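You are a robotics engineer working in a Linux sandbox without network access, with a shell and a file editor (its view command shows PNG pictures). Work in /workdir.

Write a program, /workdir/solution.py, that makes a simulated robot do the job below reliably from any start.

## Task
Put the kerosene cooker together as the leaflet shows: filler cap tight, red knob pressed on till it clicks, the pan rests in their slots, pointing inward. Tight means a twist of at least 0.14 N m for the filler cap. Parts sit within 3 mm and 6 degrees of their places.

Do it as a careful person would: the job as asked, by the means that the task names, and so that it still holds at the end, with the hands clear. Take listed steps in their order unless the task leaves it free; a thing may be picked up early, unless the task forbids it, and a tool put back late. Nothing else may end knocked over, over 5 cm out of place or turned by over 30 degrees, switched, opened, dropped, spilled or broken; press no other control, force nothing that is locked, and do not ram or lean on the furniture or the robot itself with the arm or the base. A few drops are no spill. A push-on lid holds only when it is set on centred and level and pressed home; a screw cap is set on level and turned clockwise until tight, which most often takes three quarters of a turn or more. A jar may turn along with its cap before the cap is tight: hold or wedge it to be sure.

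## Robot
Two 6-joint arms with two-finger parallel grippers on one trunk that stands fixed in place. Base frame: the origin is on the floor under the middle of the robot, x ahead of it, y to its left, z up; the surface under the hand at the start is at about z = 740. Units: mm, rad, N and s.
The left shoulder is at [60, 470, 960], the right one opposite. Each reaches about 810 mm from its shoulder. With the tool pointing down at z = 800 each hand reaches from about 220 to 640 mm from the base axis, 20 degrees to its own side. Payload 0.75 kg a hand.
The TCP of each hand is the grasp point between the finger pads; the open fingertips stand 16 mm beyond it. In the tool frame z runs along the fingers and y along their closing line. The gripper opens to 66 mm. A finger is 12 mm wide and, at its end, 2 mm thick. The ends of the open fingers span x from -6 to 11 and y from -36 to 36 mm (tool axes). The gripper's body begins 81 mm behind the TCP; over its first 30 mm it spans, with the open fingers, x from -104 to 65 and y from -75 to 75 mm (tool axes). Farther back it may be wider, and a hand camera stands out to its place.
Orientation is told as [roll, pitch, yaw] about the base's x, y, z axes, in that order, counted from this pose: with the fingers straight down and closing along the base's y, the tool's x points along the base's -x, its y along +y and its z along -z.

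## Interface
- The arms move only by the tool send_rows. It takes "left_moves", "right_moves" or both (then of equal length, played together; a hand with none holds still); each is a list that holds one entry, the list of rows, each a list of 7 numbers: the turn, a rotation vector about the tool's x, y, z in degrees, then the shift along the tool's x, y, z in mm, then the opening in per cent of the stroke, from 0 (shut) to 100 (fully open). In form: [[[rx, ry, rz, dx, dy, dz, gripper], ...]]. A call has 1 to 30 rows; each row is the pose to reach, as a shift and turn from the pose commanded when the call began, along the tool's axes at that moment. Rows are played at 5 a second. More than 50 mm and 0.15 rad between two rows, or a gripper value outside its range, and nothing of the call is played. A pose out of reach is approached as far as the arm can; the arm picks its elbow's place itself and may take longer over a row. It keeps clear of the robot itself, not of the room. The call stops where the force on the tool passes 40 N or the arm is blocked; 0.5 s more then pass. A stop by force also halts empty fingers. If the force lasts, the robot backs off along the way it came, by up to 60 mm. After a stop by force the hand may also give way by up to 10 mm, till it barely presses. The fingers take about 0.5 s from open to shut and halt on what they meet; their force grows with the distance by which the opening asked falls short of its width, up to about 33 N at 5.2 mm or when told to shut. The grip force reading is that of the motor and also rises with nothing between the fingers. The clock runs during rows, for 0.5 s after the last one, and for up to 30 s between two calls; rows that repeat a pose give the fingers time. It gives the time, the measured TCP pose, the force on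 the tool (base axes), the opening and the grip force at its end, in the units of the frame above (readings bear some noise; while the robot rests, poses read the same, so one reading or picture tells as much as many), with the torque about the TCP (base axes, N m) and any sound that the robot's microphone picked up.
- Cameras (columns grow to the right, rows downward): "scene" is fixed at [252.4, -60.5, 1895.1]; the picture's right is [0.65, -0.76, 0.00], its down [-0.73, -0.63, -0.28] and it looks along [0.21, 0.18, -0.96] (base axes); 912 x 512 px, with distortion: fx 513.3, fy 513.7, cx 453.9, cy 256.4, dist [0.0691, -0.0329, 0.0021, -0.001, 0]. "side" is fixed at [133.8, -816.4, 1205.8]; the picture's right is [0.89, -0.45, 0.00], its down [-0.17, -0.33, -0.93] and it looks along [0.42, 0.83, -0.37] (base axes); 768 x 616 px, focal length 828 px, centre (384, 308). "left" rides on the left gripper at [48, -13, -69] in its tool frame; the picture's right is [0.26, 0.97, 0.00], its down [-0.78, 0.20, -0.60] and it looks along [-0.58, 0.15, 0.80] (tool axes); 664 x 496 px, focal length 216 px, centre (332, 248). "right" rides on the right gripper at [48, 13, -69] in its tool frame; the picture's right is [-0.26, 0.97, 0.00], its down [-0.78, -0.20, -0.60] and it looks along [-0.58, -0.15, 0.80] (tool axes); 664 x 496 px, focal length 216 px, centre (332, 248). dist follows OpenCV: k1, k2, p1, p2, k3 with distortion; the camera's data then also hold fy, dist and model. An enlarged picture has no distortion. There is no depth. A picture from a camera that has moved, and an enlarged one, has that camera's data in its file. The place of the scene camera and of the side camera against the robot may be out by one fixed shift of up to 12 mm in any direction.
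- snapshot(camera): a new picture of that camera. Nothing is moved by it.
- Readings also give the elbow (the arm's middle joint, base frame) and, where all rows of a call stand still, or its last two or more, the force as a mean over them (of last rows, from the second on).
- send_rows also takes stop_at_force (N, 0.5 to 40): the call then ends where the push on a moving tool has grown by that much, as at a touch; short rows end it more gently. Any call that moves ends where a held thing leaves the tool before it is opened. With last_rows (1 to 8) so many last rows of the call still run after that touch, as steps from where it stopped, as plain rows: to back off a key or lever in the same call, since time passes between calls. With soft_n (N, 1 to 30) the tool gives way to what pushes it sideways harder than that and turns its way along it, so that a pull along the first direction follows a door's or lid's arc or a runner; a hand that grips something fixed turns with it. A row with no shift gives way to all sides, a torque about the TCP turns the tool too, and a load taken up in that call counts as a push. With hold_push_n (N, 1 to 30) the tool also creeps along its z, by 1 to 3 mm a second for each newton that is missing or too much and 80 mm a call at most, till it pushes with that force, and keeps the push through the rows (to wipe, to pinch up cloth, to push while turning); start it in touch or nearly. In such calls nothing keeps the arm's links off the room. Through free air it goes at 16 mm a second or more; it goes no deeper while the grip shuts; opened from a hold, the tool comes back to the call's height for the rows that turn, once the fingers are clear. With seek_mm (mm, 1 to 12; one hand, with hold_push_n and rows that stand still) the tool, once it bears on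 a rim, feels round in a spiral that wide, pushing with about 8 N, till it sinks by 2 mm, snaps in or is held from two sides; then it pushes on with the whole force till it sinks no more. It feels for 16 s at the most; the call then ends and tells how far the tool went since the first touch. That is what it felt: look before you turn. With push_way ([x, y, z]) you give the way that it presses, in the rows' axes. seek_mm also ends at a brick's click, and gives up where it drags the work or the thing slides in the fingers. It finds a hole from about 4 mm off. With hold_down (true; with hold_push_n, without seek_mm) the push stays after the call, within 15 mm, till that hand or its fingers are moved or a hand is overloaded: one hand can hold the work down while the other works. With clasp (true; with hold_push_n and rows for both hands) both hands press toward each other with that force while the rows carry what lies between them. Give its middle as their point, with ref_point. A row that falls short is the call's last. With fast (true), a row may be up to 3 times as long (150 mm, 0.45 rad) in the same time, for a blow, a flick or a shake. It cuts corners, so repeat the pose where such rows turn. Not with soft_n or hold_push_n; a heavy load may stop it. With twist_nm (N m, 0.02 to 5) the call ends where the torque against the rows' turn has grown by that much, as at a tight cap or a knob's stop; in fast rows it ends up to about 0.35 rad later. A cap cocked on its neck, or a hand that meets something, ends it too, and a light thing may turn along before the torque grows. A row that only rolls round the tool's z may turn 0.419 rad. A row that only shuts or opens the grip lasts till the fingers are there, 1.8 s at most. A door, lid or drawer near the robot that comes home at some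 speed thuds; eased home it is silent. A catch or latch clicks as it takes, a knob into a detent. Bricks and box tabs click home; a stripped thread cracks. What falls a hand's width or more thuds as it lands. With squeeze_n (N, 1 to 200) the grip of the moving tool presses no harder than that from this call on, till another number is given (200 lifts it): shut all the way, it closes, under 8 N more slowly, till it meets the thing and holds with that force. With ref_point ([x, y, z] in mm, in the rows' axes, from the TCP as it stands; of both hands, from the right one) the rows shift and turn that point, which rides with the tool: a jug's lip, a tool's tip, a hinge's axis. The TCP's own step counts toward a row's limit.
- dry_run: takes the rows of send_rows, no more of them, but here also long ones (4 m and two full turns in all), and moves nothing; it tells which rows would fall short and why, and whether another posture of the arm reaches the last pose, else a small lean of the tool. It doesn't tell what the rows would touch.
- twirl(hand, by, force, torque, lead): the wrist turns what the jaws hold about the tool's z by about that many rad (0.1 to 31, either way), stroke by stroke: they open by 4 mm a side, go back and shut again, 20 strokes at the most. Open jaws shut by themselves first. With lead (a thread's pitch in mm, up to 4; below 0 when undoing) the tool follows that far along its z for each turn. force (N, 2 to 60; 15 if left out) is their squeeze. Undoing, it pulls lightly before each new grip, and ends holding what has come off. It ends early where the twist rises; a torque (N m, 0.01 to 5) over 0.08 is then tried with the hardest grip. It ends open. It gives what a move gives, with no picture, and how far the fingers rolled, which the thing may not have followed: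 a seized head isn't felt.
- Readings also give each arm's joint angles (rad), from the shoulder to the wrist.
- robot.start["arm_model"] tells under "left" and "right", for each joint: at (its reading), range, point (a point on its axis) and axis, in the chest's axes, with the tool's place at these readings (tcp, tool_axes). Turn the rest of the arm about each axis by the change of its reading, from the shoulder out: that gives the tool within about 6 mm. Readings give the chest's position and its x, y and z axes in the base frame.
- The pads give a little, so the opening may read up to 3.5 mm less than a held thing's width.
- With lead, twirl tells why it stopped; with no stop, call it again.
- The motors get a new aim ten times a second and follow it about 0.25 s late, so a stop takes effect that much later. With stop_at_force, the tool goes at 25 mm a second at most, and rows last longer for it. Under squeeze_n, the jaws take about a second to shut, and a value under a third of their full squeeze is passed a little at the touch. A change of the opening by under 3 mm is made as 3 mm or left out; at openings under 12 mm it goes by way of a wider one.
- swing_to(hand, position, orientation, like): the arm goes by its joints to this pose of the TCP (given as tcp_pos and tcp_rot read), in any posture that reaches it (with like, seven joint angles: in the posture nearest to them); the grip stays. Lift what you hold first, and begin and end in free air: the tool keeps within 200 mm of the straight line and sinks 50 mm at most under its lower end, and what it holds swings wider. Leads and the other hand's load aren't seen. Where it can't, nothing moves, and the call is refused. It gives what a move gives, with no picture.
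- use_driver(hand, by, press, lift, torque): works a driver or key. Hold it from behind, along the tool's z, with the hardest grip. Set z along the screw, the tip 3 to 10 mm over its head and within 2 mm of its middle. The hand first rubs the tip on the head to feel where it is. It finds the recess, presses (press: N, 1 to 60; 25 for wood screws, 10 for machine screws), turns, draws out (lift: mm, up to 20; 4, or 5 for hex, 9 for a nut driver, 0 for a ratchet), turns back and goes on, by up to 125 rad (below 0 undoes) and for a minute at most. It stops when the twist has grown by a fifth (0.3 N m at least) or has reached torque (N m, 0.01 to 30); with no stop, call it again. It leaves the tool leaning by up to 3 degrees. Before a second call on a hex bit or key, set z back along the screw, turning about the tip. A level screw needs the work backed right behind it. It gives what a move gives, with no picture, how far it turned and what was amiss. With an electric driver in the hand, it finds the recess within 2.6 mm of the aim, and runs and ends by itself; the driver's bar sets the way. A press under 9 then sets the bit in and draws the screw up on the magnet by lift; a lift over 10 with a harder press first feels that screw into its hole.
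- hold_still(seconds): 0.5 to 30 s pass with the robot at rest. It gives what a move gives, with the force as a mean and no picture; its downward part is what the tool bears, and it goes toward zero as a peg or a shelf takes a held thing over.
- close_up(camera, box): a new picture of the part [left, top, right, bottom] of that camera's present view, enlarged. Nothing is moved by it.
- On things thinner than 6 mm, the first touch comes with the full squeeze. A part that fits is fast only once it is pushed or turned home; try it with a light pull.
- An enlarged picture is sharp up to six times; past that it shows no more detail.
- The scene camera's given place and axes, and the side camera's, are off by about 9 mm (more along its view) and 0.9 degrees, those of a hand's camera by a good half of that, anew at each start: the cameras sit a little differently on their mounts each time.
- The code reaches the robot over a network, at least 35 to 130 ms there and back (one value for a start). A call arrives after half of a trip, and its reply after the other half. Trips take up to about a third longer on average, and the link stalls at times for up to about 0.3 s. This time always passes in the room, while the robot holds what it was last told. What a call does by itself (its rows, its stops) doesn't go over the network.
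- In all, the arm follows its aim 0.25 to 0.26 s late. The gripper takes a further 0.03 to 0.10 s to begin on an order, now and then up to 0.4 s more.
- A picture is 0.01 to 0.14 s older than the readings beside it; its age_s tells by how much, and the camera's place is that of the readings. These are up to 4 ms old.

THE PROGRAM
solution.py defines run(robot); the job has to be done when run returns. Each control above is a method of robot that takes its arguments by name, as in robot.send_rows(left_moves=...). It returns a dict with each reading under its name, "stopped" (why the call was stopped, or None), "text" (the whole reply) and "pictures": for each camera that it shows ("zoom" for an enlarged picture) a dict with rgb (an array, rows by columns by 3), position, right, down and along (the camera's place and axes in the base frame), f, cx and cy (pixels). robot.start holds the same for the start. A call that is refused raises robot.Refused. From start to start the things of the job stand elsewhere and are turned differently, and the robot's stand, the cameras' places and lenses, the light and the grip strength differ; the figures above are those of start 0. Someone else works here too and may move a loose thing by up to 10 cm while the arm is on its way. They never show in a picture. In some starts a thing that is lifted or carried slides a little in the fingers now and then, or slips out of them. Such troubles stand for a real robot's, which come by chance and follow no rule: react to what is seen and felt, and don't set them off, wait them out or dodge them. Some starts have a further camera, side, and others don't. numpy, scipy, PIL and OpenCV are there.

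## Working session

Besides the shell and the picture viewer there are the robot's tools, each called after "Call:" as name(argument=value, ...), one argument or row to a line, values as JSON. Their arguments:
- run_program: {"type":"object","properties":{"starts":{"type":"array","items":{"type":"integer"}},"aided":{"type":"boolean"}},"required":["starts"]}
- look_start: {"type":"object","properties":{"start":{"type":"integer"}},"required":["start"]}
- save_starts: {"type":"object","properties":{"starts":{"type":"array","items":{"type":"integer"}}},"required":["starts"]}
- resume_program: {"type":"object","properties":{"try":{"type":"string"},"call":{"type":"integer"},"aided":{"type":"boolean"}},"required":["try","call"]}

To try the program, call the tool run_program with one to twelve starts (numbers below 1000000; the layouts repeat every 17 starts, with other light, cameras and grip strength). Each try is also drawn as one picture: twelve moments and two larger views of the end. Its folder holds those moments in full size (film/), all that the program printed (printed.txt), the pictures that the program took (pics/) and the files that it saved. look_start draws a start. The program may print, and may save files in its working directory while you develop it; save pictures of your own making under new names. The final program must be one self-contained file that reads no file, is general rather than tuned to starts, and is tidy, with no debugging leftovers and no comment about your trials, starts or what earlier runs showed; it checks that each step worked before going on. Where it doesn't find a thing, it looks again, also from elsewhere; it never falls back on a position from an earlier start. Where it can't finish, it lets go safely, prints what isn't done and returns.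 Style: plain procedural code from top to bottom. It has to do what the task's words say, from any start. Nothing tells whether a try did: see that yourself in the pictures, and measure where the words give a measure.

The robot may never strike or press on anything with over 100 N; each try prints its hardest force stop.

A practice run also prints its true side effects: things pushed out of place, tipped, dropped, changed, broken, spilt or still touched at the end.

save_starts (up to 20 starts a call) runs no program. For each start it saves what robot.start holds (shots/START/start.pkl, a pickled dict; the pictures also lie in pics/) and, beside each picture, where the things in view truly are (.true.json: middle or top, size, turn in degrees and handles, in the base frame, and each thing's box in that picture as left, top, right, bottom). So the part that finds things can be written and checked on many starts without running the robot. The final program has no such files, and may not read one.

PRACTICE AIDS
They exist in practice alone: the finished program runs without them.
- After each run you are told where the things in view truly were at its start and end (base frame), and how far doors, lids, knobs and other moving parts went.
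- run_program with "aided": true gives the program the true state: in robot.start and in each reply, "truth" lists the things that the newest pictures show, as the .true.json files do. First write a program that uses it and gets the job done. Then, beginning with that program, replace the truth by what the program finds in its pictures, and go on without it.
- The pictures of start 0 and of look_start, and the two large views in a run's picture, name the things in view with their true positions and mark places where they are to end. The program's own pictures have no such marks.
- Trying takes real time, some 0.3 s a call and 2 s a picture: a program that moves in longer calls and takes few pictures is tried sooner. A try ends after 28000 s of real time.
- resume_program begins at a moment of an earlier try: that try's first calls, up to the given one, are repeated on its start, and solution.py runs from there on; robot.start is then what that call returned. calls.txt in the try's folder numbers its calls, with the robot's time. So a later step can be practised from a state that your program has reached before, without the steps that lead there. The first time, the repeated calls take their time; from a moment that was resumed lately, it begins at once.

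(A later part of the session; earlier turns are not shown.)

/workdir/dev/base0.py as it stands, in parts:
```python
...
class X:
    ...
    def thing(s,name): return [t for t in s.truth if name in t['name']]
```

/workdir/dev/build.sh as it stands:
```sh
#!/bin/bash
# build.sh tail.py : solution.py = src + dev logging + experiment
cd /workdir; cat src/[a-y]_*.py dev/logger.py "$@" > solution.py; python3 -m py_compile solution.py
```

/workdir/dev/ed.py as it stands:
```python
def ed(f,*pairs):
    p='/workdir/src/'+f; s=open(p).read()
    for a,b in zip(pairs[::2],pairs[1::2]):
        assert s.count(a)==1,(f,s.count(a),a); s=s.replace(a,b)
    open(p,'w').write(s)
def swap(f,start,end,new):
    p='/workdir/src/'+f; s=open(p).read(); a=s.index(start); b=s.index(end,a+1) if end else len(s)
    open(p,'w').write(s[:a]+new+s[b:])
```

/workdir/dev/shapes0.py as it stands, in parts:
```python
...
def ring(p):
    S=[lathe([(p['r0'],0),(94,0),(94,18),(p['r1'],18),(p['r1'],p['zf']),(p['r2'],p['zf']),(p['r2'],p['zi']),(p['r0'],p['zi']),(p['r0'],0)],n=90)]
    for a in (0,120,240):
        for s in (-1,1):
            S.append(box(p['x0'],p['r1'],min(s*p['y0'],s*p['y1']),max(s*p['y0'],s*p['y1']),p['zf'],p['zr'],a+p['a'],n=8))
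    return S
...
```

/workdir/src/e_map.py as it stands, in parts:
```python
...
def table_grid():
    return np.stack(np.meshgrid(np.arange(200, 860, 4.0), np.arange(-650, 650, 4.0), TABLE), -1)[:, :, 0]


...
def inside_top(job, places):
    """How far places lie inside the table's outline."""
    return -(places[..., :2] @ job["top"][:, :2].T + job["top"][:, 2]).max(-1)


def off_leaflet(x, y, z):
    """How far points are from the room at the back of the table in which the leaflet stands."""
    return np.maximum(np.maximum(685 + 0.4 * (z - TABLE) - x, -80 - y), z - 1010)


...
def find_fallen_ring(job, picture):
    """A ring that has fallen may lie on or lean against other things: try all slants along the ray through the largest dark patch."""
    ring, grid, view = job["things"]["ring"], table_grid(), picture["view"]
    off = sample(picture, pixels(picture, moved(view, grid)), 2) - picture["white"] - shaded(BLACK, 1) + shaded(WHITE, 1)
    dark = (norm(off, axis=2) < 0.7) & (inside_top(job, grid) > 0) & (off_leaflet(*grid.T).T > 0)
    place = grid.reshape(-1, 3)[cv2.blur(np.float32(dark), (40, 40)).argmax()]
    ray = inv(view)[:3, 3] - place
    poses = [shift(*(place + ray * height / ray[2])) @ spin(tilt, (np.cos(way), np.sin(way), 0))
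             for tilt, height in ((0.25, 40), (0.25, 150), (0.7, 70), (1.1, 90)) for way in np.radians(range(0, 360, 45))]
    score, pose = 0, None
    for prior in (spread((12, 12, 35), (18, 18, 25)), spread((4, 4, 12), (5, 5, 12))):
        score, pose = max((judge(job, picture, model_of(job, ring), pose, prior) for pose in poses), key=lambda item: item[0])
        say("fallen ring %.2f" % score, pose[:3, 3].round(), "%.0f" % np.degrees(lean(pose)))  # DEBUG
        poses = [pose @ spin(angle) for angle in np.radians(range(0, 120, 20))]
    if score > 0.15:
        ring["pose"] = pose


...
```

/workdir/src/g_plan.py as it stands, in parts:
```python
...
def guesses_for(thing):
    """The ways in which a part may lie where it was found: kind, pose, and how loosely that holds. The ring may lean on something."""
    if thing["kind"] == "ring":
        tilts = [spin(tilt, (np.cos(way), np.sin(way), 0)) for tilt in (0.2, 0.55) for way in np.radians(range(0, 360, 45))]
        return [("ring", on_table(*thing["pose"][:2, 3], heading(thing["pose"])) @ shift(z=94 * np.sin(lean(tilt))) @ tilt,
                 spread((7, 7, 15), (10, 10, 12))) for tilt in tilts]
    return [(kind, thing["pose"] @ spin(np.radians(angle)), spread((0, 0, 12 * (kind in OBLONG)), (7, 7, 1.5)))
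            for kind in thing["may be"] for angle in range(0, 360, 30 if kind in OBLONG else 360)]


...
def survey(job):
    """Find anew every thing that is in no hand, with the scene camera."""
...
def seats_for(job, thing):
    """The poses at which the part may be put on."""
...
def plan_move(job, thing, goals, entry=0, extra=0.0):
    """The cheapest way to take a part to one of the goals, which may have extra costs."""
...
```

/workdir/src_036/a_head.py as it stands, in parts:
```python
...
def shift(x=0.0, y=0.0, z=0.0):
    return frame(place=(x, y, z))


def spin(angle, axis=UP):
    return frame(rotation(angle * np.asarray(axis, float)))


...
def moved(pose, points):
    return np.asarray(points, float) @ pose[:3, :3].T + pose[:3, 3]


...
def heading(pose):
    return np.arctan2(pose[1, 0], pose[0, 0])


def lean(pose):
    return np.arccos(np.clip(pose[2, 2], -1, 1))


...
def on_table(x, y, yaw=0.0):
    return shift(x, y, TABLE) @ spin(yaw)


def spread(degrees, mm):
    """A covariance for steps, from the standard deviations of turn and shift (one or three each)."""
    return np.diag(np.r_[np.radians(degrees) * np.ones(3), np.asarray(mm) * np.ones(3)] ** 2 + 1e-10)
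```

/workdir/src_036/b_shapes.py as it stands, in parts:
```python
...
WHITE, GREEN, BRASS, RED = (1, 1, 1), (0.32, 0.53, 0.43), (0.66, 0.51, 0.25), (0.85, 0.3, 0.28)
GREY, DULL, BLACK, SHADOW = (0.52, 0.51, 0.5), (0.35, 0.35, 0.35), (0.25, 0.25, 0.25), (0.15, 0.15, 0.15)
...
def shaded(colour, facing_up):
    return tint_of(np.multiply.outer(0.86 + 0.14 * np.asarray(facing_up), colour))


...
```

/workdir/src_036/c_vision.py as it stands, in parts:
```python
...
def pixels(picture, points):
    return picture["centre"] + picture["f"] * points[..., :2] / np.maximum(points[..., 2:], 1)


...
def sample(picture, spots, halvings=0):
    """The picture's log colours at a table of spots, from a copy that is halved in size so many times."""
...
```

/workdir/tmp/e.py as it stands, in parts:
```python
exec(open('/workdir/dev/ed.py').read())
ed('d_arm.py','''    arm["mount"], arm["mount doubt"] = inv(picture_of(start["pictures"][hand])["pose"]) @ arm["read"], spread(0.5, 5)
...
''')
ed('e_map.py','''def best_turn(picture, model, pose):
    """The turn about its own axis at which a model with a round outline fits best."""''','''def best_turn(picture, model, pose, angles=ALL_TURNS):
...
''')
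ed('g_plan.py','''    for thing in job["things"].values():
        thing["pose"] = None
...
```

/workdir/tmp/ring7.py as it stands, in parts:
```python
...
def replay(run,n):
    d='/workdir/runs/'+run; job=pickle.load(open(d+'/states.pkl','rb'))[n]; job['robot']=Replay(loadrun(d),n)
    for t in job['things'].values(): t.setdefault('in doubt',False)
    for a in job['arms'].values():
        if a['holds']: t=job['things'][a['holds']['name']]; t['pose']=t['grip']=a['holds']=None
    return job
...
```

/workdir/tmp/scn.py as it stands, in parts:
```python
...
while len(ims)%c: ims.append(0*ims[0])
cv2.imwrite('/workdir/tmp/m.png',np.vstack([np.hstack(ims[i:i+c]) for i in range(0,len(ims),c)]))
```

```bash
cd /workdir; cat src/i_mount.py; cat dev/logger.py; cat tmp/ring7.py; cat dev/x37.py
```

```text
# ---------------------------------------------------------------- mounting
# For some kinds: the height above the seat to which the hand takes the part, and how much higher it may be let go.

LAST_WAY = {"cap": (4.5, 3.6), "knob": (3, 3.6), "ring": (0, 7), "rest": (0, 3.6)}


def insert(job, arm, bearer, seat):
    """Carry the held part to its seat and let it down; where it is held up on a rim, try again a little aside."""
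    thing = arm["holds"]
    entries, (stop, drop) = ENTRIES[thing["kind"]], LAST_WAY.get(thing["kind"], (-1, 3.6))
    travel(job, arm, goal_of(arm, bearer, seat, entries[0] + 40), watchful=True)
    look(job, arm, bearer)
    for height in entries[:-1]:
        align(job, arm, bearer, seat, height + 10, 2)
    for attempt in range(5):
        aim = shift(*min(attempt, 1.5) * np.array([np.cos(2.2 * attempt), np.sin(2.2 * attempt)])) @ seat
        align(job, arm, bearer, aim, entries[-1] + 9, 1.6)
        creep(job, arm, goal_of(arm, bearer, aim, stop), working_point(arm), 1.2)
        look(job, arm, bearer)
        above = -miss_of(arm, goal_of(arm, bearer, aim, stop), working_point(arm))[0][2]
        say("\nabove %.1f" % above, tr(job["robot"], thing["kind"].split()[0]) * int(above > 3.6))  # DEBUG
        if above < drop:
            return
    raise Trouble(f"the {thing['name']} does not go down")


def screw_down(job, arm, cap, offset):
    """Turn the cap clockwise, in strokes that keep the hand clear of the posts, till the twist rises twice running."""
    middle, stops = arm["aim"], 0
    for stroke in range(24):
        stopped = send(job, arm, between(arm["aim"], middle @ spin(0.6), 5), twist_nm=0.2)
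        stops = stops + 1 if "torque" in str(stopped) else 0
        say("stroke", stroke, stops, arm["width"])  # DEBUG
        if not holds_firmly(arm, cap):
            raise Trouble("the cap left the fingers")
        if stops == 2:
            return True
        set_opening(job, arm, HOLDS["cap"][2])
        send(job, arm, between(arm["aim"], middle @ spin(-0.6), 5, 0.14))
        put(job, cap, shift(z=-np.clip(cap["seat"][2, 3] - SEATS["cap"][2, 3], 0, 0.38)) @ cap["pose"])
        if stroke % 2:
            align(job, arm, job["things"]["tank"], offset @ spin(-0.6), 1, 2)
            drive(job, arm, [arm["joints"]])
            middle = arm["aim"] @ spin(0.6)
        set_opening(job, arm, 0)
    return False


def press_home(job, arm, knob):
    """Press on the knob with the shut fingertips, harder and harder, till it clicks."""
    tip, sag = (2.5, 0, 16), arm["sag"]
    pose = shift(*moved(knob["pose"], (0, 0, 22))) @ frame(tool_pose(arm)[:3, :3]) @ inv(shift(*tip))
    set_opening(job, arm, 0)
    settle(job, arm, shift(z=12) @ pose, 1.5, tip)
    creep(job, arm, shift(z=3) @ pose, tip, 1.5)
    for force in range(8, 31, 2):
        if "snap" in job["heard"] or norm(miss_of(arm, pose, tip)[0] * (1, 1, 0.8)) > 6.5:
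            break
        press(job, arm, pose, tip, force)
        say("press", arm["push"], miss_of(arm, pose, tip)[0])  # DEBUG
    arm["sag"] = sag
    glide(job, arm, lifted(arm, tool_pose(arm), 20), 8)
    set_opening(job, arm, 66)
    return "snap" in job["heard"]


def sits_right(job, arm, thing, leeway=1.0):
    """Look at a part that was put on, and note how it truly sits; tells whether that is as it should."""
    picture = look(job, arm, bearer_of(job, thing), doubtful=with_mounted(job, thing))
    pose = measure(job, arm, picture, thing)
    if pose is None:
        for lost in with_mounted(job, thing):
            lost["seat"], lost["pose"], lost["done"] = None, None, False
        return False
    off = step_of(inv(thing["pose"]) @ pose)
    say("\nSEATED", thing["name"], leeway, off * (57, 57, 57, 1, 1, 1))  # DEBUG
    limits = leeway * np.array([min(2.3 / FOOTPRINTS[thing["kind"]], 0.08), 0.09, 3, 2.5])
    right = ((norm(off[:2]), abs(off[2]), norm(off[3:5]), off[5]) < limits).all()
    put(job, thing, thing["pose"] @ pose_of(off * ((0, 0, 1, 1, 1, 0) if right else 1)))
    return right


def seat_at(job, thing, pose):
    thing["kind"], thing["pose"], thing["seat"] = thing["upright"], pose, inv(job["things"]["tank"]["pose"]) @ pose


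def still_sits(job, thing):
    """Go and look at a part on the cooker."""
    arm = nearest_arm(job, job["things"]["tank"]["pose"][:3, 3])
    park_arms(job, but=arm)
    travel(job, arm, viewpoint(job, arm, thing, 0), 66)
    return sits_right(job, arm, thing, 1.5)


def review(job):
    """Check that the parts that sit loosely on the cooker have stayed in place; the spreader speaks for the sleeve under it."""
    things = job["things"]
    for name in PARTS[3 if things["spreader"]["done"] else 2:]:
        things[name]["done"] = things[name]["done"] and still_sits(job, things[name])


def mount(job, thing, plan):
    """Pick a part up, put it on, make it fast and check it; a cap that is on its neck already is only tightened."""
    bearer, arm, kind, job["heard"] = bearer_of(job, thing), plan["arm"], thing["kind"], ""
    say("\n==== mount", thing["name"], arm["hand"], "%.1f" % plan["cost"], "tilt %.0f" % np.degrees(np.arccos(min(1, -plan["grip"][2, 2]))))  # DEBUG
    if kind == "cap" and thing["seat"] is not None:
        seat = inv(bearer["pose"]) @ plan["goal"]
        take(job, arm, thing, inv(thing["pose"]) @ plan["goal"] @ plan["grip"])
    else:
        pick_up(job, thing, plan)
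        plan = plan_move(job, thing, seats_for(job, thing), ENTRIES[kind][0])
        if not np.isfinite(plan["cost"]):
            raise Trouble(f"the {thing['name']} sits awry in the fingers")
        seat = inv(bearer["pose"]) @ plan["goal"]
        insert(job, arm, bearer, seat)
        thing["grip"] = arm["holds"] = None
        seat_at(job, thing, shift(z=6 * (kind == "cap")) @ bearer["pose"] @ seat)
    fast = kind != "cap" or screw_down(job, arm, thing, seat @ grip_at("cap", 0, 0, 0))
    release(job, arm, HOLDS[kind][2], kind)
    if kind == "knob":
        fast = press_home(job, arm, thing)
    seat_at(job, thing, bearer["pose"] @ seat)
    thing["done"] = fast
    thing["done"] &= sits_right(job, arm, thing)


# ---------------------------------------------------------------- the job

def to_do(job):
    return [job["things"][name] for name in PARTS if not job["things"][name]["done"]]


def make_room(job, thing, seat):
    """Take a part nearer to the arm that serves its seat; if it is hemmed in, take a neighbour away."""
    place = thing["pose"][:3, 3]
    neighbours = [other for other in standing(job, but=[thing, job["things"]["tank"]])
                  if other["seat"] is None and norm(other["pose"][:3, 3] - place) < 130 + FOOTPRINTS[other["kind"]]]
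    for other in [thing] + sorted(neighbours, key=lambda other: norm(other["pose"][:3, 3] - place) - FOOTPRINTS[other["kind"]]):
        inspect(job, other)
        plan = plan_aside(job, other, nearest_arm(job, seat[:3, 3])["shoulder"], 430, [(*place[:2], 110, 0)] * (other is not thing))
        if np.isfinite(plan["cost"]):
            return move_part(job, other, plan)
    raise Trouble(f"the {thing['name']} cannot be reached")


def advance(job, thing):
    """Do the next thing that this part needs: uncover its seat, bring the tank within reach, right it, hand it over, or mount it."""
    things, number = job["things"], PARTS.index(thing["name"])
    for later in [things[name] for name in PARTS[:number:-1] if things[name]["seat"] is not None and thing["upright"] != "rest"]:
        later["done"] = False
        move_part(job, later, plan_aside(job, later, nearest_arm(job, later["pose"][:3, 3])["shoulder"], 430))
    if things["ring"]["seat"] is None:
        drag = plan_drag(job, [things[name] for name in PARTS[number:6 if number < 6 else None]], job["caution"])
        if drag:
            return drag_tank(job, drag)
    goals = seats_for(job, thing)
    if thing["kind"] == "ring" and job["caution"] < 3 and not slots_in_reach(job, goals[0]):
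        job["caution"] += 1
        return None
    inspect(job, thing)
    if thing["kind"] in FALLEN:
        plan = plan_hand_over(job, thing, goals, FALLEN[thing["kind"]][0])
    else:
        plan = plan_move(job, thing, goals, ENTRIES[thing["kind"]][0])
        if np.isfinite(plan["cost"]):
            job["caution"] = 0
            return mount(job, thing, plan)
    if not np.isfinite(plan["cost"]):
        plan = plan_hand_over(job, thing, goals, thing["kind"])
    if np.isfinite(plan["cost"]):
        return move_part(job, thing, plan)
    job["caution"] = min(job["caution"] + 1, 3)
    return make_room(job, thing, goals[0]) if job["caution"] == 3 else None


def free_hands(job):
    """Stand on the table what the hands still hold, and open them."""
    for arm in job["arms"].values():
        thing, arm["sag"] = arm["holds"], np.zeros(6)
        if thing and holds_firmly(arm, thing):
            move_part(job, thing, plan_aside(job, thing, (tool_pose(arm) @ thing["grip"])[:3, 3], 0))
        elif thing:
            thing["pose"] = thing["grip"] = arm["holds"] = None
        if arm["opening"] == 0:
            set_opening(job, arm, arm["width"] + 16)


def take_stock(job, thing):
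    """Free the hands and find everything anew; if this part is nowhere on the table, it may have fallen onto its seat."""
    free_hands(job)
    survey(job)
    search_from_above(job)
    if job["things"]["tank"]["pose"] is None:
        raise Trouble("the tank is not to be found")
    review(job)
    if thing["pose"] is None and thing is to_do(job)[0]:
        for seat in seats_for(job, thing)[:3 if thing["upright"] == "rest" else 1]:
            seat_at(job, thing, shift(z=6 * (thing["upright"] == "cap")) @ seat)
            thing["done"] = still_sits(job, thing) and thing["kind"] not in ("cap", "knob")
            if thing["pose"] is not None:
                return
        thing["patience"] -= 8
        raise Trouble(f"the {thing['name']} is not to be found")


def run(robot):
    robot = Logged(robot)  # DEBUG
    job = {"robot": robot, "scene": None, "heard": "", "caution": 0, "false finds": [],
           "arms": {hand: new_arm(robot.start, hand) for hand in HANDS}, "things": {name: new_thing(name) for name in ("tank",) + PARTS}}
    unsure = True
    if RESUME: job = resumed(robot, *RESUME)  # DEBUG
    while to_do(job) and to_do(job)[0]["patience"] > 0:
        thing = to_do(job)[0]
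        thing["patience"] -= 1
        checkpoint(job); robot.save()  # DEBUG
        try:
            if unsure or thing["pose"] is None:
                take_stock(job, thing)
            else:
                advance(job, thing)
            unsure = False
            if not to_do(job):
                review(job)
        except (Trouble, robot.Refused) as trouble:
            print(f"Setback with the {thing['name']}: {trouble}.")
            say("\nTROUBLE", robot.n, trouble)  # DEBUG
            unsure = True
            suspect(thing)
            if debug_stop(job): return  # DEBUG
    for finish in (free_hands, park_arms):
        try:
            finish(job)
        except (Trouble, robot.Refused) as trouble:
            print(f"Setback at the end: {trouble}.")
    robot.save()  # DEBUG
    if to_do(job):
        print("Not done:", ", ".join(thing["name"] for thing in to_do(job)))
import pickle, time
np.set_printoptions(suppress=True,precision=1,linewidth=250)
SAID=open('said.txt','w'); LOOKS={}
def say(*a): print(*a,end=' | ',file=SAID,flush=True)
def remember(job,arm,picture):
    v=view_of(arm); LOOKS[job['robot'].n]=dict(hand=arm['hand'],view=v,mount=arm['mount'],width=arm['width'],tool=tool_pose(arm),read=arm['read'],held=(arm['holds']['kind'],arm['holds']['grip']) if arm['holds'] else None,things=[(t['kind'],t['pose']) for t in standing(job)])
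class Logged:
    def __init__(s,robot): s.robot=robot; s.start=robot.start if 'left' in robot.start['pictures'] and 'right' in robot.start['pictures'] else pickle.load(open('/workdir/shots/15/start.pkl','rb')); s.Refused=robot.Refused; s.log=[]; s.r=robot.start; s.truth=robot.start.get('truth'); s.tag=None; s.n=0; ROBOT.append(s)
    def __getattr__(s,name):
        def call(**k):
            r=getattr(s.robot,name)(**k); s.n+=1
            if 't' in r: s.r=r
            if r.get('truth'): s.truth=r['truth']
            for key in r:
                if 'sound' in key or 'heard' in key or 'micro' in key: say('SOUND',s.n,key,r[key])
            if r.get('stopped'): say('STOP',s.n,r['stopped'])
            s.log.append(dict(n=s.n,name=name,tag=s.tag,args=k,reply={a:b for a,b in r.items() if a!='pictures'},pics={c:{a:b for a,b in p.items() if a!='rgb'} for c,p in r['pictures'].items()}))
            return r
        return call
    def save(s): pickle.dump(s.log,open('log.pkl','wb')); pickle.dump(LOOKS,open('looks.pkl','wb'))
def new_job(robot):
    return {'robot':robot,'scene':None,'heard':'','arms':{h:new_arm(robot.start,h) for h in HANDS},'things':{n:new_thing(n) for n in ('tank',)+PARTS}}
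import copy,traceback
STATES={}
def checkpoint(job):
    STATES[job['robot'].n+job.get('base',0)]=copy.deepcopy({k:(v if k!='arms' else {h:dict(a) for h,a in v.items()}) for k,v in job.items() if k!='robot'}); pickle.dump(STATES,open('states.pkl','wb')); say('\nCHECKPOINT',job['robot'].n+job.get('base',0))
def resumed(robot,run,n):
    import glob
    job=pickle.load(open(glob.glob('/workdir/runs/'+run+'*/states.pkl')[0],'rb'))[n]; job['robot']=robot; job['base']=n; job.setdefault('heard',''); [take_reading(a,robot.robot.start) for a in job['arms'].values() if a['hand']+'_tcp_pos' in robot.robot.start]; return job
def tr(robot,word): return [(t['centre'],t['yaw'],t['tilt'],t['foot_top_z']) for t in robot.truth or [] if word in t['name']]
def rep(r): say({k:v for k,v in r.items() if k not in('pictures','text','truth') and not k.startswith(('left','chest')) and 'joint' not in k and 'elbow' not in k})

TROUBLES=[0]
def debug_stop(job):
    TROUBLES[0]+=1; job['robot'].save(); return TROUBLES[0]>=MAXTROUBLES
VERB=False
_run=run
def run(robot):
    try: _run(robot)
    except Exception:
        say('\nTROUBLE CRASH',traceback.format_exc()[-300:].replace('\n',' ')); print(traceback.format_exc()); ROBOT[0].save()
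ROBOT=[]
exec(open('/workdir/dev/lab.py').read())
np.set_printoptions(precision=1)
class Replay:
    def __init__(s,log,n): s.log=log; s.n=n
    def nxt(s,name):
        while not(s.log[s.n]['name']==name and s.log[s.n]['args']['camera']=='scene'): s.n+=1
        e=s.log[s.n]; s.n+=1; c=json.load(open(e['file'][:-4]+'.json')); c['rgb']=cv2.imread(e['file'])[:,:,::-1].copy()
        if e['reply'].get('truth') and name=='snapshot': s.truth=e['reply']['truth']
        return {'pictures':{'scene' if name=='snapshot' else 'zoom':c}}
    def snapshot(s,camera): return s.nxt('snapshot')
    def close_up(s,camera,box): return s.nxt('close_up')
def park_arms(job,but=None): pass
def replay(run,n):
    d='/workdir/runs/'+run; job=pickle.load(open(d+'/states.pkl','rb'))[n]; job['robot']=Replay(loadrun(d),n)
    for t in job['things'].values(): t.setdefault('in doubt',False)
    for a in job['arms'].values():
        if a['holds']: t=job['things'][a['holds']['name']]; t['pose']=t['grip']=a['holds']=None
    return job
if __name__=='__main__':
  for a in sys.argv[1:]:
    run,n=a.split(':'); job=replay(run,int(n)); t=time.time(); said=[]; say=lambda *a:said.append(' '.join(map(str,a)).strip())
    survey(job); tr=job['robot'].truth; tk=[x for x in tr if 'tank' in x['name']][0]; r=[x for x in tr if 'ring' in x['name']][0]
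    off=moved(job['things']['tank']['pose'],(14.5,0,89))-tk['centre']; P=job['things']['ring']['pose']
    print(a,'%.0fs'%(time.time()-t),said,'truth tilt',r['tilt'],None if P is None else ('lean %.0f'%np.degrees(lean(P)),moved(P,(0,0,9))-off-r['centre'],'yaw %.0f'%np.degrees(wrapped(heading(P)-np.radians(r['yaw']),2*np.pi/3))),flush=True)
# drop experiment: only the parts that are needed, one of them let go on its way across
NEEDS={'cap':['cap'],'knob':['knob'],'narrow sleeve':['narrow sleeve'],'spreader':['narrow sleeve','spreader'],'wide sleeve':['wide sleeve'],'drum':['drum'],'ring':['drum','ring'],'rest 1':['drum','ring','rest 1']}
X={}
def to_do(job):
    if not X:
        t=job['robot'].truth; key=int(abs(t[0]['centre'][0])*7+abs(t[0]['centre'][1]))+int(job['robot'].start['pictures']['scene']['rgb'][::7,::7].sum()%1000); rng=np.random.default_rng(key)
        X['part']=VICTIMS[key%len(VICTIMS)]; X['at']=rng.uniform(*WHERE); X['left']=1; say('\nVICTIM',X)
    return [job['things'][n] for n in NEEDS[X['part']] if not job['things'][n]['done']]
_drive=drive; _travel=travel
def travel(job,arm,goal,opening=None,watchful=False):
    X['armed']=watchful and X.get('left') and arm['holds']['name']==X['part']; X['legs']=0; X['goal']=goal
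    _travel(job,arm,goal,opening,watchful); X['armed']=False
def drive(job,arm,course,**o):
    if X.get('armed') and norm(course[-1]-reading_for(arm,lifted(arm,X['goal'],0)))<.02:
        X['armed']=X['left']=0; P=np.array([chain(arm,j)[6][:3,3] for j in course]); d=norm(P[:,:2]-P[-1,:2],axis=1); k=int(np.argmax(d<=X['at']))
        _drive(job,arm,course[:max(k,1)]); say('\nDROPPED',X['part'],'to go %.0f z %.0f'%(d[max(k-1,0)],P[max(k-1,0),2]-740))
        arm['opening']=66; _drive(job,arm,course[max(k,1)-1:k+1]); job['robot'].hold_still(seconds=2); set_opening(job,arm,0)
        t=job['robot'].snapshot(camera='scene')['truth']; tk=[x for x in t if 'tank' in x['name']][0]; c=truthC(tk)
        say([(x['centre'],'r%.0f'%norm(np.array(x['centre'][:2])-c),x['tilt']) for x in t if X['part'].split()[0] in x['name']])
        raise Trouble('test drop')
    _drive(job,arm,course,**o)
def truthC(t): a=np.radians(t['yaw']); return np.array(t['centre'][:2])-14.5*np.array([np.cos(a),np.sin(a)])
RESUME=None; MAXTROUBLES=5
```

```bash
cd /workdir; cat dev/lab.py | head -40; cat > tmp/ring8.py <<'EOF'
exec(open('/workdir/tmp/ring7.py').read().split("if __name__")[0])
ims=[]
def find_missing(job,picture):
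    grid,view=table_grid(),picture['view']
    L=sample(picture,pixels(picture,moved(view,grid)),1)-picture['white']
    b=L.mean(-1); h=L.std(-1)
    rgb=np.clip(np.exp((L+b[...,None])/2)*200,0,255).astype(np.uint8)
    dark=(b<-0.75)&(h<0.13)&(inside_top(job, grid) > 0) & (off_leaflet(*grid.T).T > 0)
    m=np.repeat(np.uint8(dark*255)[...,None],3,2)
    bl=cv2.blur(np.float32(dark),(40,40)); i=np.unravel_index(bl.argmax(),bl.shape); cv2.circle(m,(int(i[1]),int(i[0])),3,(0,0,255),-1)
    ims.append(np.vstack([rgb[...,::-1].transpose(1,0,2)[::-1,::-1],m.transpose(1,0,2)[::-1,::-1]]))
say=lambda *a:None
for a in sys.argv[1:]:
    run,n=a.split(':'); job=replay(run,int(n)); survey(job)
while len(ims)%4: ims.append(ims[0]*0)
cv2.imwrite('/workdir/tmp/m.png',np.vstack([np.hstack(ims[i:i+4]) for i in range(0,len(ims),4)]))
EOF
time python3 tmp/ring8.py 037_start56:261 037_start58:207 037_start60:209 037_start61:251 037_start62:120 037_start52:172 037_start54:370 037_start66:206 036_start39:666 037_start53:318 037_start55:217 037_start63:166
```

```text
import sys,glob,json,pickle,time,os
SRC='/workdir/src/'
for _f in sorted(glob.glob(SRC+'[a-y]_*.py')): exec(compile(open(_f).read(),_f,'exec'),globals())
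np.set_printoptions(suppress=True,precision=2,linewidth=200)
def loadpic(f):
    c=json.load(open(f[:-4]+'.json')); c['rgb']=cv2.imread(f)[:,:,::-1].copy(); p=picture_of(c); p['rgb']=c['rgb']; p['file']=f; return p
def loadrun(d):
    log=pickle.load(open(d+'/log.pkl','rb')); fs=sorted(f for f in glob.glob(d+'/pics/*.png') if not f.split('/')[-1].startswith('000')); fs.sort(key=lambda f:int(f.split('/')[-1].split('_')[0])); k=max(len(fs)-sum(len(e['pics']) for e in log),0)
    for e in log:
        for cam in e['pics']:
            e['file']=fs[k]; k+=1
    return log
def readT(r,h): return frame(Rotation.from_euler('xyz',r[h+'_tcp_rot']).as_matrix()@np.diag([-1.,1,-1]),r[h+'_tcp_pos'])
KINDS=[('tank','tank'),('cap','cap'),('knob','knob'),('narrow','narrow sleeve'),('spreader','spreader'),('wide','wide sleeve'),('drum','drum'),('ring','ring'),('rest','rest')]
def kind_of(name):
    for a,b in KINDS:
        if a in name: return b
def truthT(t):
    T=on_table(t['centre'][0],t['centre'][1],np.radians(t['yaw']))
    return T@shift(-14.5) if 'tank' in t['name'] else T
def draw(p,bodies,others=(),k=1,im=None,col=(0,255,255),gamma=.65):
    if im is None: im=cv2.resize(((rgb_of(p)[:,:,::-1]/255.)**gamma*255).astype(np.uint8),None,fx=k,fy=k,interpolation=cv2.INTER_CUBIC)
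    m=edge_marks(p,bodies,others,1500)
    for u,c in zip(pixels(p,m['points']),m['contrast']): cv2.circle(im,(int((u[0]*k-.5)*16),int((u[1]*k-.5)*16)),10,col if norm(c)>.25 else (255,128,0),-1,cv2.LINE_AA,4)
    return im
def truth_of(s):
    t=json.load(open(glob.glob(f'/workdir/shots/{s%17}/pics/*scene.true.json')[0])); t=t if isinstance(t,list) else t['things']
    return [(kind_of(x['name']),truthT(x)) for x in t if abs(x['centre'][1])<640 and kind_of(x['name']) and 'leaflet' not in x['name']]
def loadmosaic(d):
    m=pickle.load(open(d+'/mosaic.pkl','rb')); m['light']=tint_of(cv2.imread(d+'/mosaic.png')[:,:,::-1].astype(np.float32)/180); m['blurred']={}; m['shading']=1; m['view']=inv(m['pose']); m['fingers']=[]; sp=pixels(m,moved(m['view'],table_grid()[40:-40,15:-40])); m['white']=np.percentile(sample(m,sp,2)[in_view(m,sp)],60,axis=0); m['edges']=sharp_edges(m); return m
def rgb_of(p): L=p['light']; return np.clip((np.exp((L+L.mean(-1,keepdims=True))/2)-.1)*180,0,255)
def say(*a): pass
def remember(*a): pass
def new_job0(s=0):
    st=pickle.load(open(f'/workdir/shots/{s%17}/start.pkl','rb'))
    return {'scene':None,'caution':0,'false finds':[],'heard':'','arms':{h:new_arm(st,h) for h in HANDS},'things':{n:new_thing(n) for n in ('tank',)+PARTS}}
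def true_job(s):
    job=new_job0(s); i=0
    for k,T in truth_of(s):
        if k=='rest': i+=1
real	1m12.062s
user	1m9.424s
sys	0m3.302s
```

View /workdir/tmp/m.png

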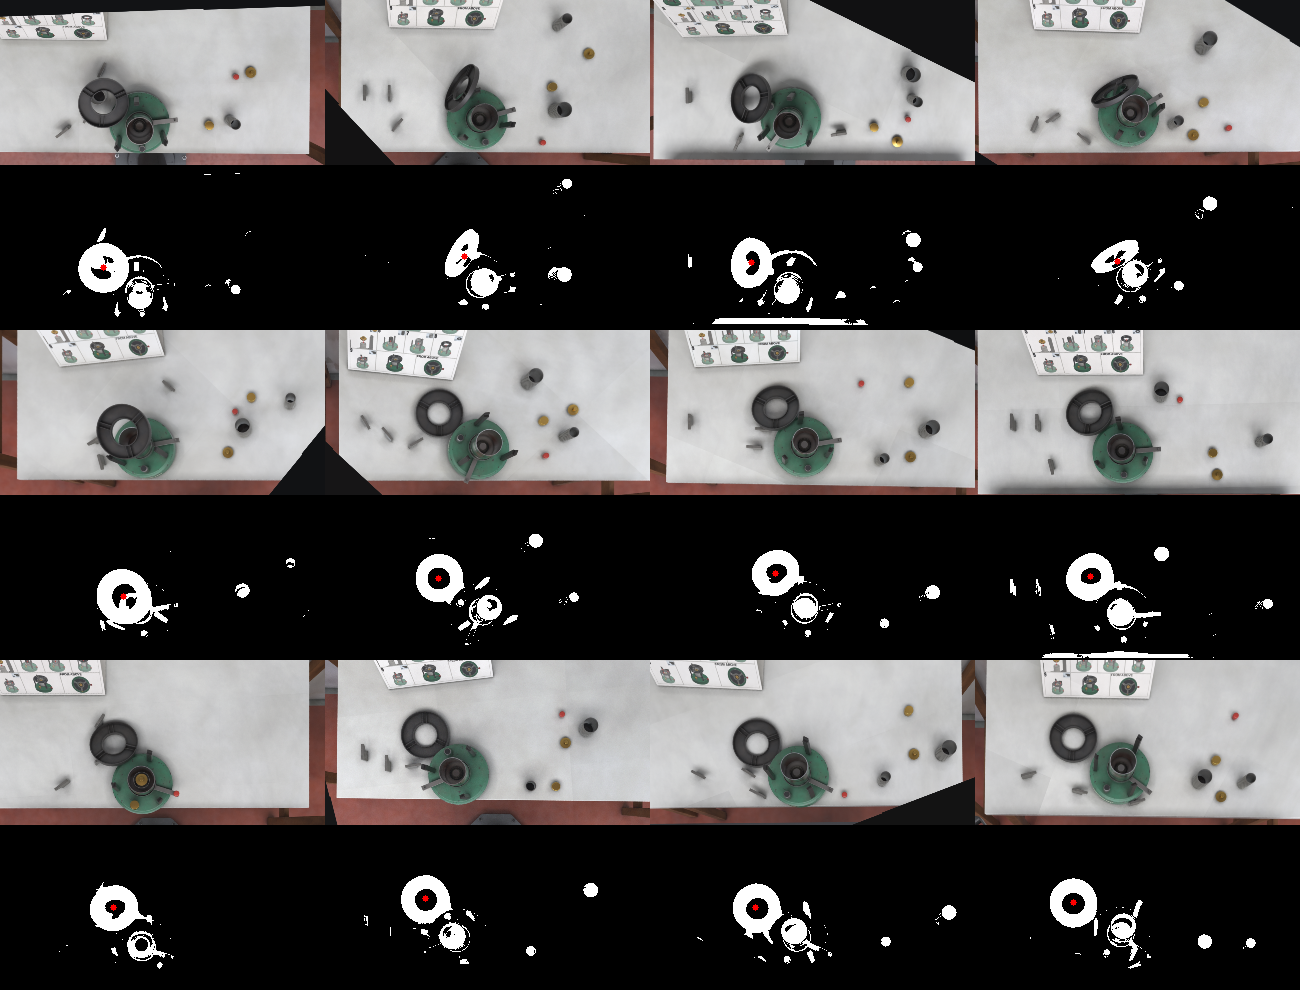

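```bash
cd /workdir; python3 - <<'EOF'
exec(open('/workdir/dev/ed.py').read())
ed('e_map.py','''    off = sample(picture, pixels(picture, moved(view, grid)), 2) - picture["white"] - shaded(BLACK, 1) + shaded(WHITE, 1)
    dark = (norm(off, axis=2) < 0.7) & (inside_top(job, grid) > 0) & (off_leaflet(*grid.T).T > 0)
''','''    tints = sample(picture, pixels(picture, moved(view, grid)), 1) - picture["white"]
    dark = (tints.mean(-1) < -0.75) & (tints.std(-1) < 0.13) & (inside_top(job, grid) > 0) & (off_leaflet(*grid.T).T > 0)
''')
EOF
(python3 tmp/ring7.py 037_start56:261 037_start58:207 037_start60:209 037_start61:251 037_start62:120 037_start52:172 > tmp/r1.txt 2>&1 &) ; python3 tmp/ring7.py 037_start54:370 037_start66:206 036_start39:666 037_start53:318 037_start55:217 037_start63:166 > tmp/r2.txt 2>&1; sleep 20; cat tmp/r1.txt tmp/r2.txt
```

```text
037_start56:261 59s ['tank 0.46', 'fallen ring 0.43 [459. 226. 803.] 9', 'fallen ring 0.44 [459. 226. 802.] 9'] truth tilt 9 ('lean 9', array([ 0.6, -0.5, -1.7]), 'yaw -0')
037_start58:207 34s ['tank 0.46', 'fallen ring 0.51 [484. 110. 825.] 72', 'fallen ring 0.50 [484. 110. 825.] 72'] truth tilt 72 ('lean 72', array([ 0.9, -1.4, -2.8]), 'yaw -17')
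037_start60:209 38s ['tank 0.46', 'fallen ring 0.61 [471. 228. 782.] 29', 'fallen ring 0.61 [471. 228. 782.] 29'] truth tilt 29 ('lean 29', array([ 0.5,  0.5, -1.8]), 'yaw -4')
037_start61:251 35s ['tank 0.44', 'fallen ring 0.49 [461.  93. 814.] 57', 'fallen ring 0.49 [461.  93. 813.] 57'] truth tilt 57 ('lean 57', array([ 0.8, -0.7, -4.8]), 'yaw 4')
037_start62:120 42s ['tank 0.23', 'fallen ring 0.64 [405.  80. 906.] 7', 'fallen ring 0.64 [405.  80. 906.] 7'] truth tilt 8 ('lean 7', array([ 0.2,  1.2, -1.8]), 'yaw -0')
037_start52:172 37s ['tank 0.55', 'fallen ring 0.63 [521. 193. 738.] 0', 'fallen ring 0.64 [522. 193. 737.] 0'] truth tilt 0 ('lean 0', array([ 0.1, -0. , -2.7]), 'yaw -0')
037_start54:370 40s ['tank 0.56', 'fallen ring 0.60 [534. 144. 763.] 16', 'fallen ring 0.60 [534. 144. 763.] 16'] truth tilt 16 ('lean 16', array([ 2.5, -1.9, -2.4]), 'yaw -2')
037_start66:206 39s ['tank 0.62', 'fallen ring 0.58 [518. 182. 760.] 14', 'fallen ring 0.57 [518. 182. 760.] 14'] truth tilt 14 ('lean 14', array([ 0.4,  0.8, -2.3]), 'yaw -1')
036_start39:666 48s ['tank 0.53', 'fallen ring 0.56 [513. 187. 764.] 17', 'fallen ring 0.56 [513. 187. 764.] 17', 'rest 0.35 [604. 244.]'] truth tilt 17 ('lean 17', array([ 0.3,  0. , -2.8]), 'yaw -1')
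037_start53:318 43s ['tank 0.51', 'fallen ring 0.53 [556. 244. 737.] 0', 'fallen ring 0.54 [556. 244. 737.] 0'] truth tilt 0 ('lean 0', array([ 1.3, -2. , -2.9]), 'yaw -0')
037_start55:217 34s ['tank 0.54', 'fallen ring 0.61 [521. 218. 737.] 0', 'fallen ring 0.61 [521. 218. 737.] 0'] truth tilt 0 ('lean 0', array([-1.3,  1.2, -2.8]), 'yaw 0')
037_start63:166 33s ['tank 0.62', 'fallen ring 0.65 [541. 254. 738.] 0', 'fallen ring 0.65 [541. 254. 737.] 0'] truth tilt 0 ('lean 0', array([ 2.8, -1.8, -2.6]), 'yaw -1')
```

```bash
cd /workdir; python3 - <<'EOF'
exec(open('/workdir/dev/ed.py').read())
ed('e_map.py','''    if score > 0.15:
        ring["pose"] = pose''','''    if score > 0.3:
        ring["pose"] = pose''')
ed('g_plan.py','''        tilts = [spin(tilt, (np.cos(way), np.sin(way), 0)) for tilt in (0.2, 0.55) for way in np.radians(range(0, 360, 45))]
        return [("ring", on_table(*thing["pose"][:2, 3], heading(thing["pose"])) @ shift(z=94 * np.sin(lean(tilt))) @ tilt,
                 spread((7, 7, 15), (10, 10, 12))) for tilt in tilts]
''','''        return [("ring", thing["pose"], spread(4, 6))]
''')
EOF
cat > tmp/ring9.py <<'EOF'
exec(open('/workdir/tmp/ring7.py').read().split("if __name__")[0])
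say=lambda *a:None
for a in sys.argv[1:]:
    run,n=a.split(':'); job=replay(run,int(n)); survey(job); ring=job['things']['ring']
    for t in job['things'].values(): t.setdefault('planned',None)
    pickle.dump({k:v for k,v in job.items() if k!='robot'},open('/workdir/tmp/ring_%s.pkl'%run,'wb'))
    out=[]
    for c in (0,1,2,3):
        job['caution']=c
        p=plan_move(job,ring,seats_for(job,ring),12); out.append((c,round(p['cost'],1), None if not np.isfinite(p['cost']) else (p['arm']['hand'],round(np.degrees(np.arccos(min(1,-p['grip'][2,2])))),round(np.degrees(np.arccos(-(p['start']@p['grip'])[2,2]))))))
    print(a,'lean %.0f'%np.degrees(lean(ring['pose'])),out,flush=True)
EOF
(python3 tmp/ring9.py 037_start56:261 037_start58:207 037_start60:209 > tmp/r1.txt 2>&1 &) ; python3 tmp/ring9.py 037_start61:251 037_start62:120 036_start39:666  > tmp/r2.txt 2>&1; sleep 15; cat tmp/r1.txt tmp/r2.txt
```

```text
037_start56:261 lean 9 [(0, np.float64(1.4), ('left', 0, 9)), (1, np.float64(1.4), ('left', 0, 9)), (2, np.float64(1.4), ('left', 0, 9)), (3, np.float64(1.4), ('left', 0, 9))]
037_start58:207 lean 72 [(0, np.float64(4.0), ('left', 16, 57)), (1, np.float64(4.0), ('left', 16, 57)), (2, np.float64(4.0), ('left', 16, 57)), (3, np.float64(4.0), ('left', 16, 57))]
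037_start60:209 lean 29 [(0, np.float64(2.2), ('left', 0, 29)), (1, np.float64(2.2), ('left', 0, 29)), (2, np.float64(2.2), ('left', 0, 29)), (3, np.float64(2.2), ('left', 0, 29))]
037_start61:251 lean 58 [(0, np.float64(3.9), ('left', 24, 35)), (1, np.float64(3.9), ('left', 24, 35)), (2, np.float64(3.9), ('left', 24, 35)), (3, np.float64(3.9), ('left', 24, 35))]
037_start62:120 lean 7 [(0, np.float64(1.6), ('left', 0, 7)), (1, np.float64(1.6), ('left', 0, 7)), (2, np.float64(1.6), ('left', 0, 7)), (3, np.float64(1.6), ('left', 0, 7))]
036_start39:666 lean 17 [(0, np.float64(1.8), ('left', 0, 17)), (1, np.float64(1.8), ('left', 0, 17)), (2, np.float64(1.8), ('left', 0, 17)), (3, np.float64(1.8), ('left', 0, 17))]
```

```bash
cd /workdir; (cat dev/x37.py; echo "VICTIMS=['ring']; WHERE=(0,220)") > tmp/x.py; dev/build.sh tmp/x.py; cat dev/t.py
```

```text
# t.py RUN : one compact line per start
import sys,glob,re
for d in sorted(glob.glob('/workdir/runs/'+sys.argv[1]+'*'),key=lambda d:int(d.split('start')[1])):
    out=''
    try: text=open(d+'/said.txt',errors='ignore').read()
    except OSError: continue
    for l in text.split('\n'):
        w=l.split(' | ')[0].split()
        if l.startswith('CHECKPOINT'): out+=' @'+w[1]
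        elif l.startswith('==== mount'): out+=' '+w[2][:4]+w[-4][0].upper()+(w[-1] if w[-1]!='0' else '')
        elif l.startswith('==== move'): out+=' mv-'+w[2][:4]
        elif l.startswith('==== drag'): out+=' drag'
        elif l.startswith('===='): out+=' '+'-'.join(w[1:3])
        elif l.startswith('above') and float(w[1])>3.6: out+='^'+w[1]
        elif l.startswith('TROUBLE'): out+=' [!'+' '.join(w[1:])[:330 if 'CRASH' in l else 75]+']'
    print(d[14:],out)
    sl=[float(x) for x in re.findall(r'slid (-?[\d.]+)',text)]; print('    slid>3:',[x for x in sl if x>3],open(d+'/printed.txt').read().strip().split('\n')[-1][:100])
```

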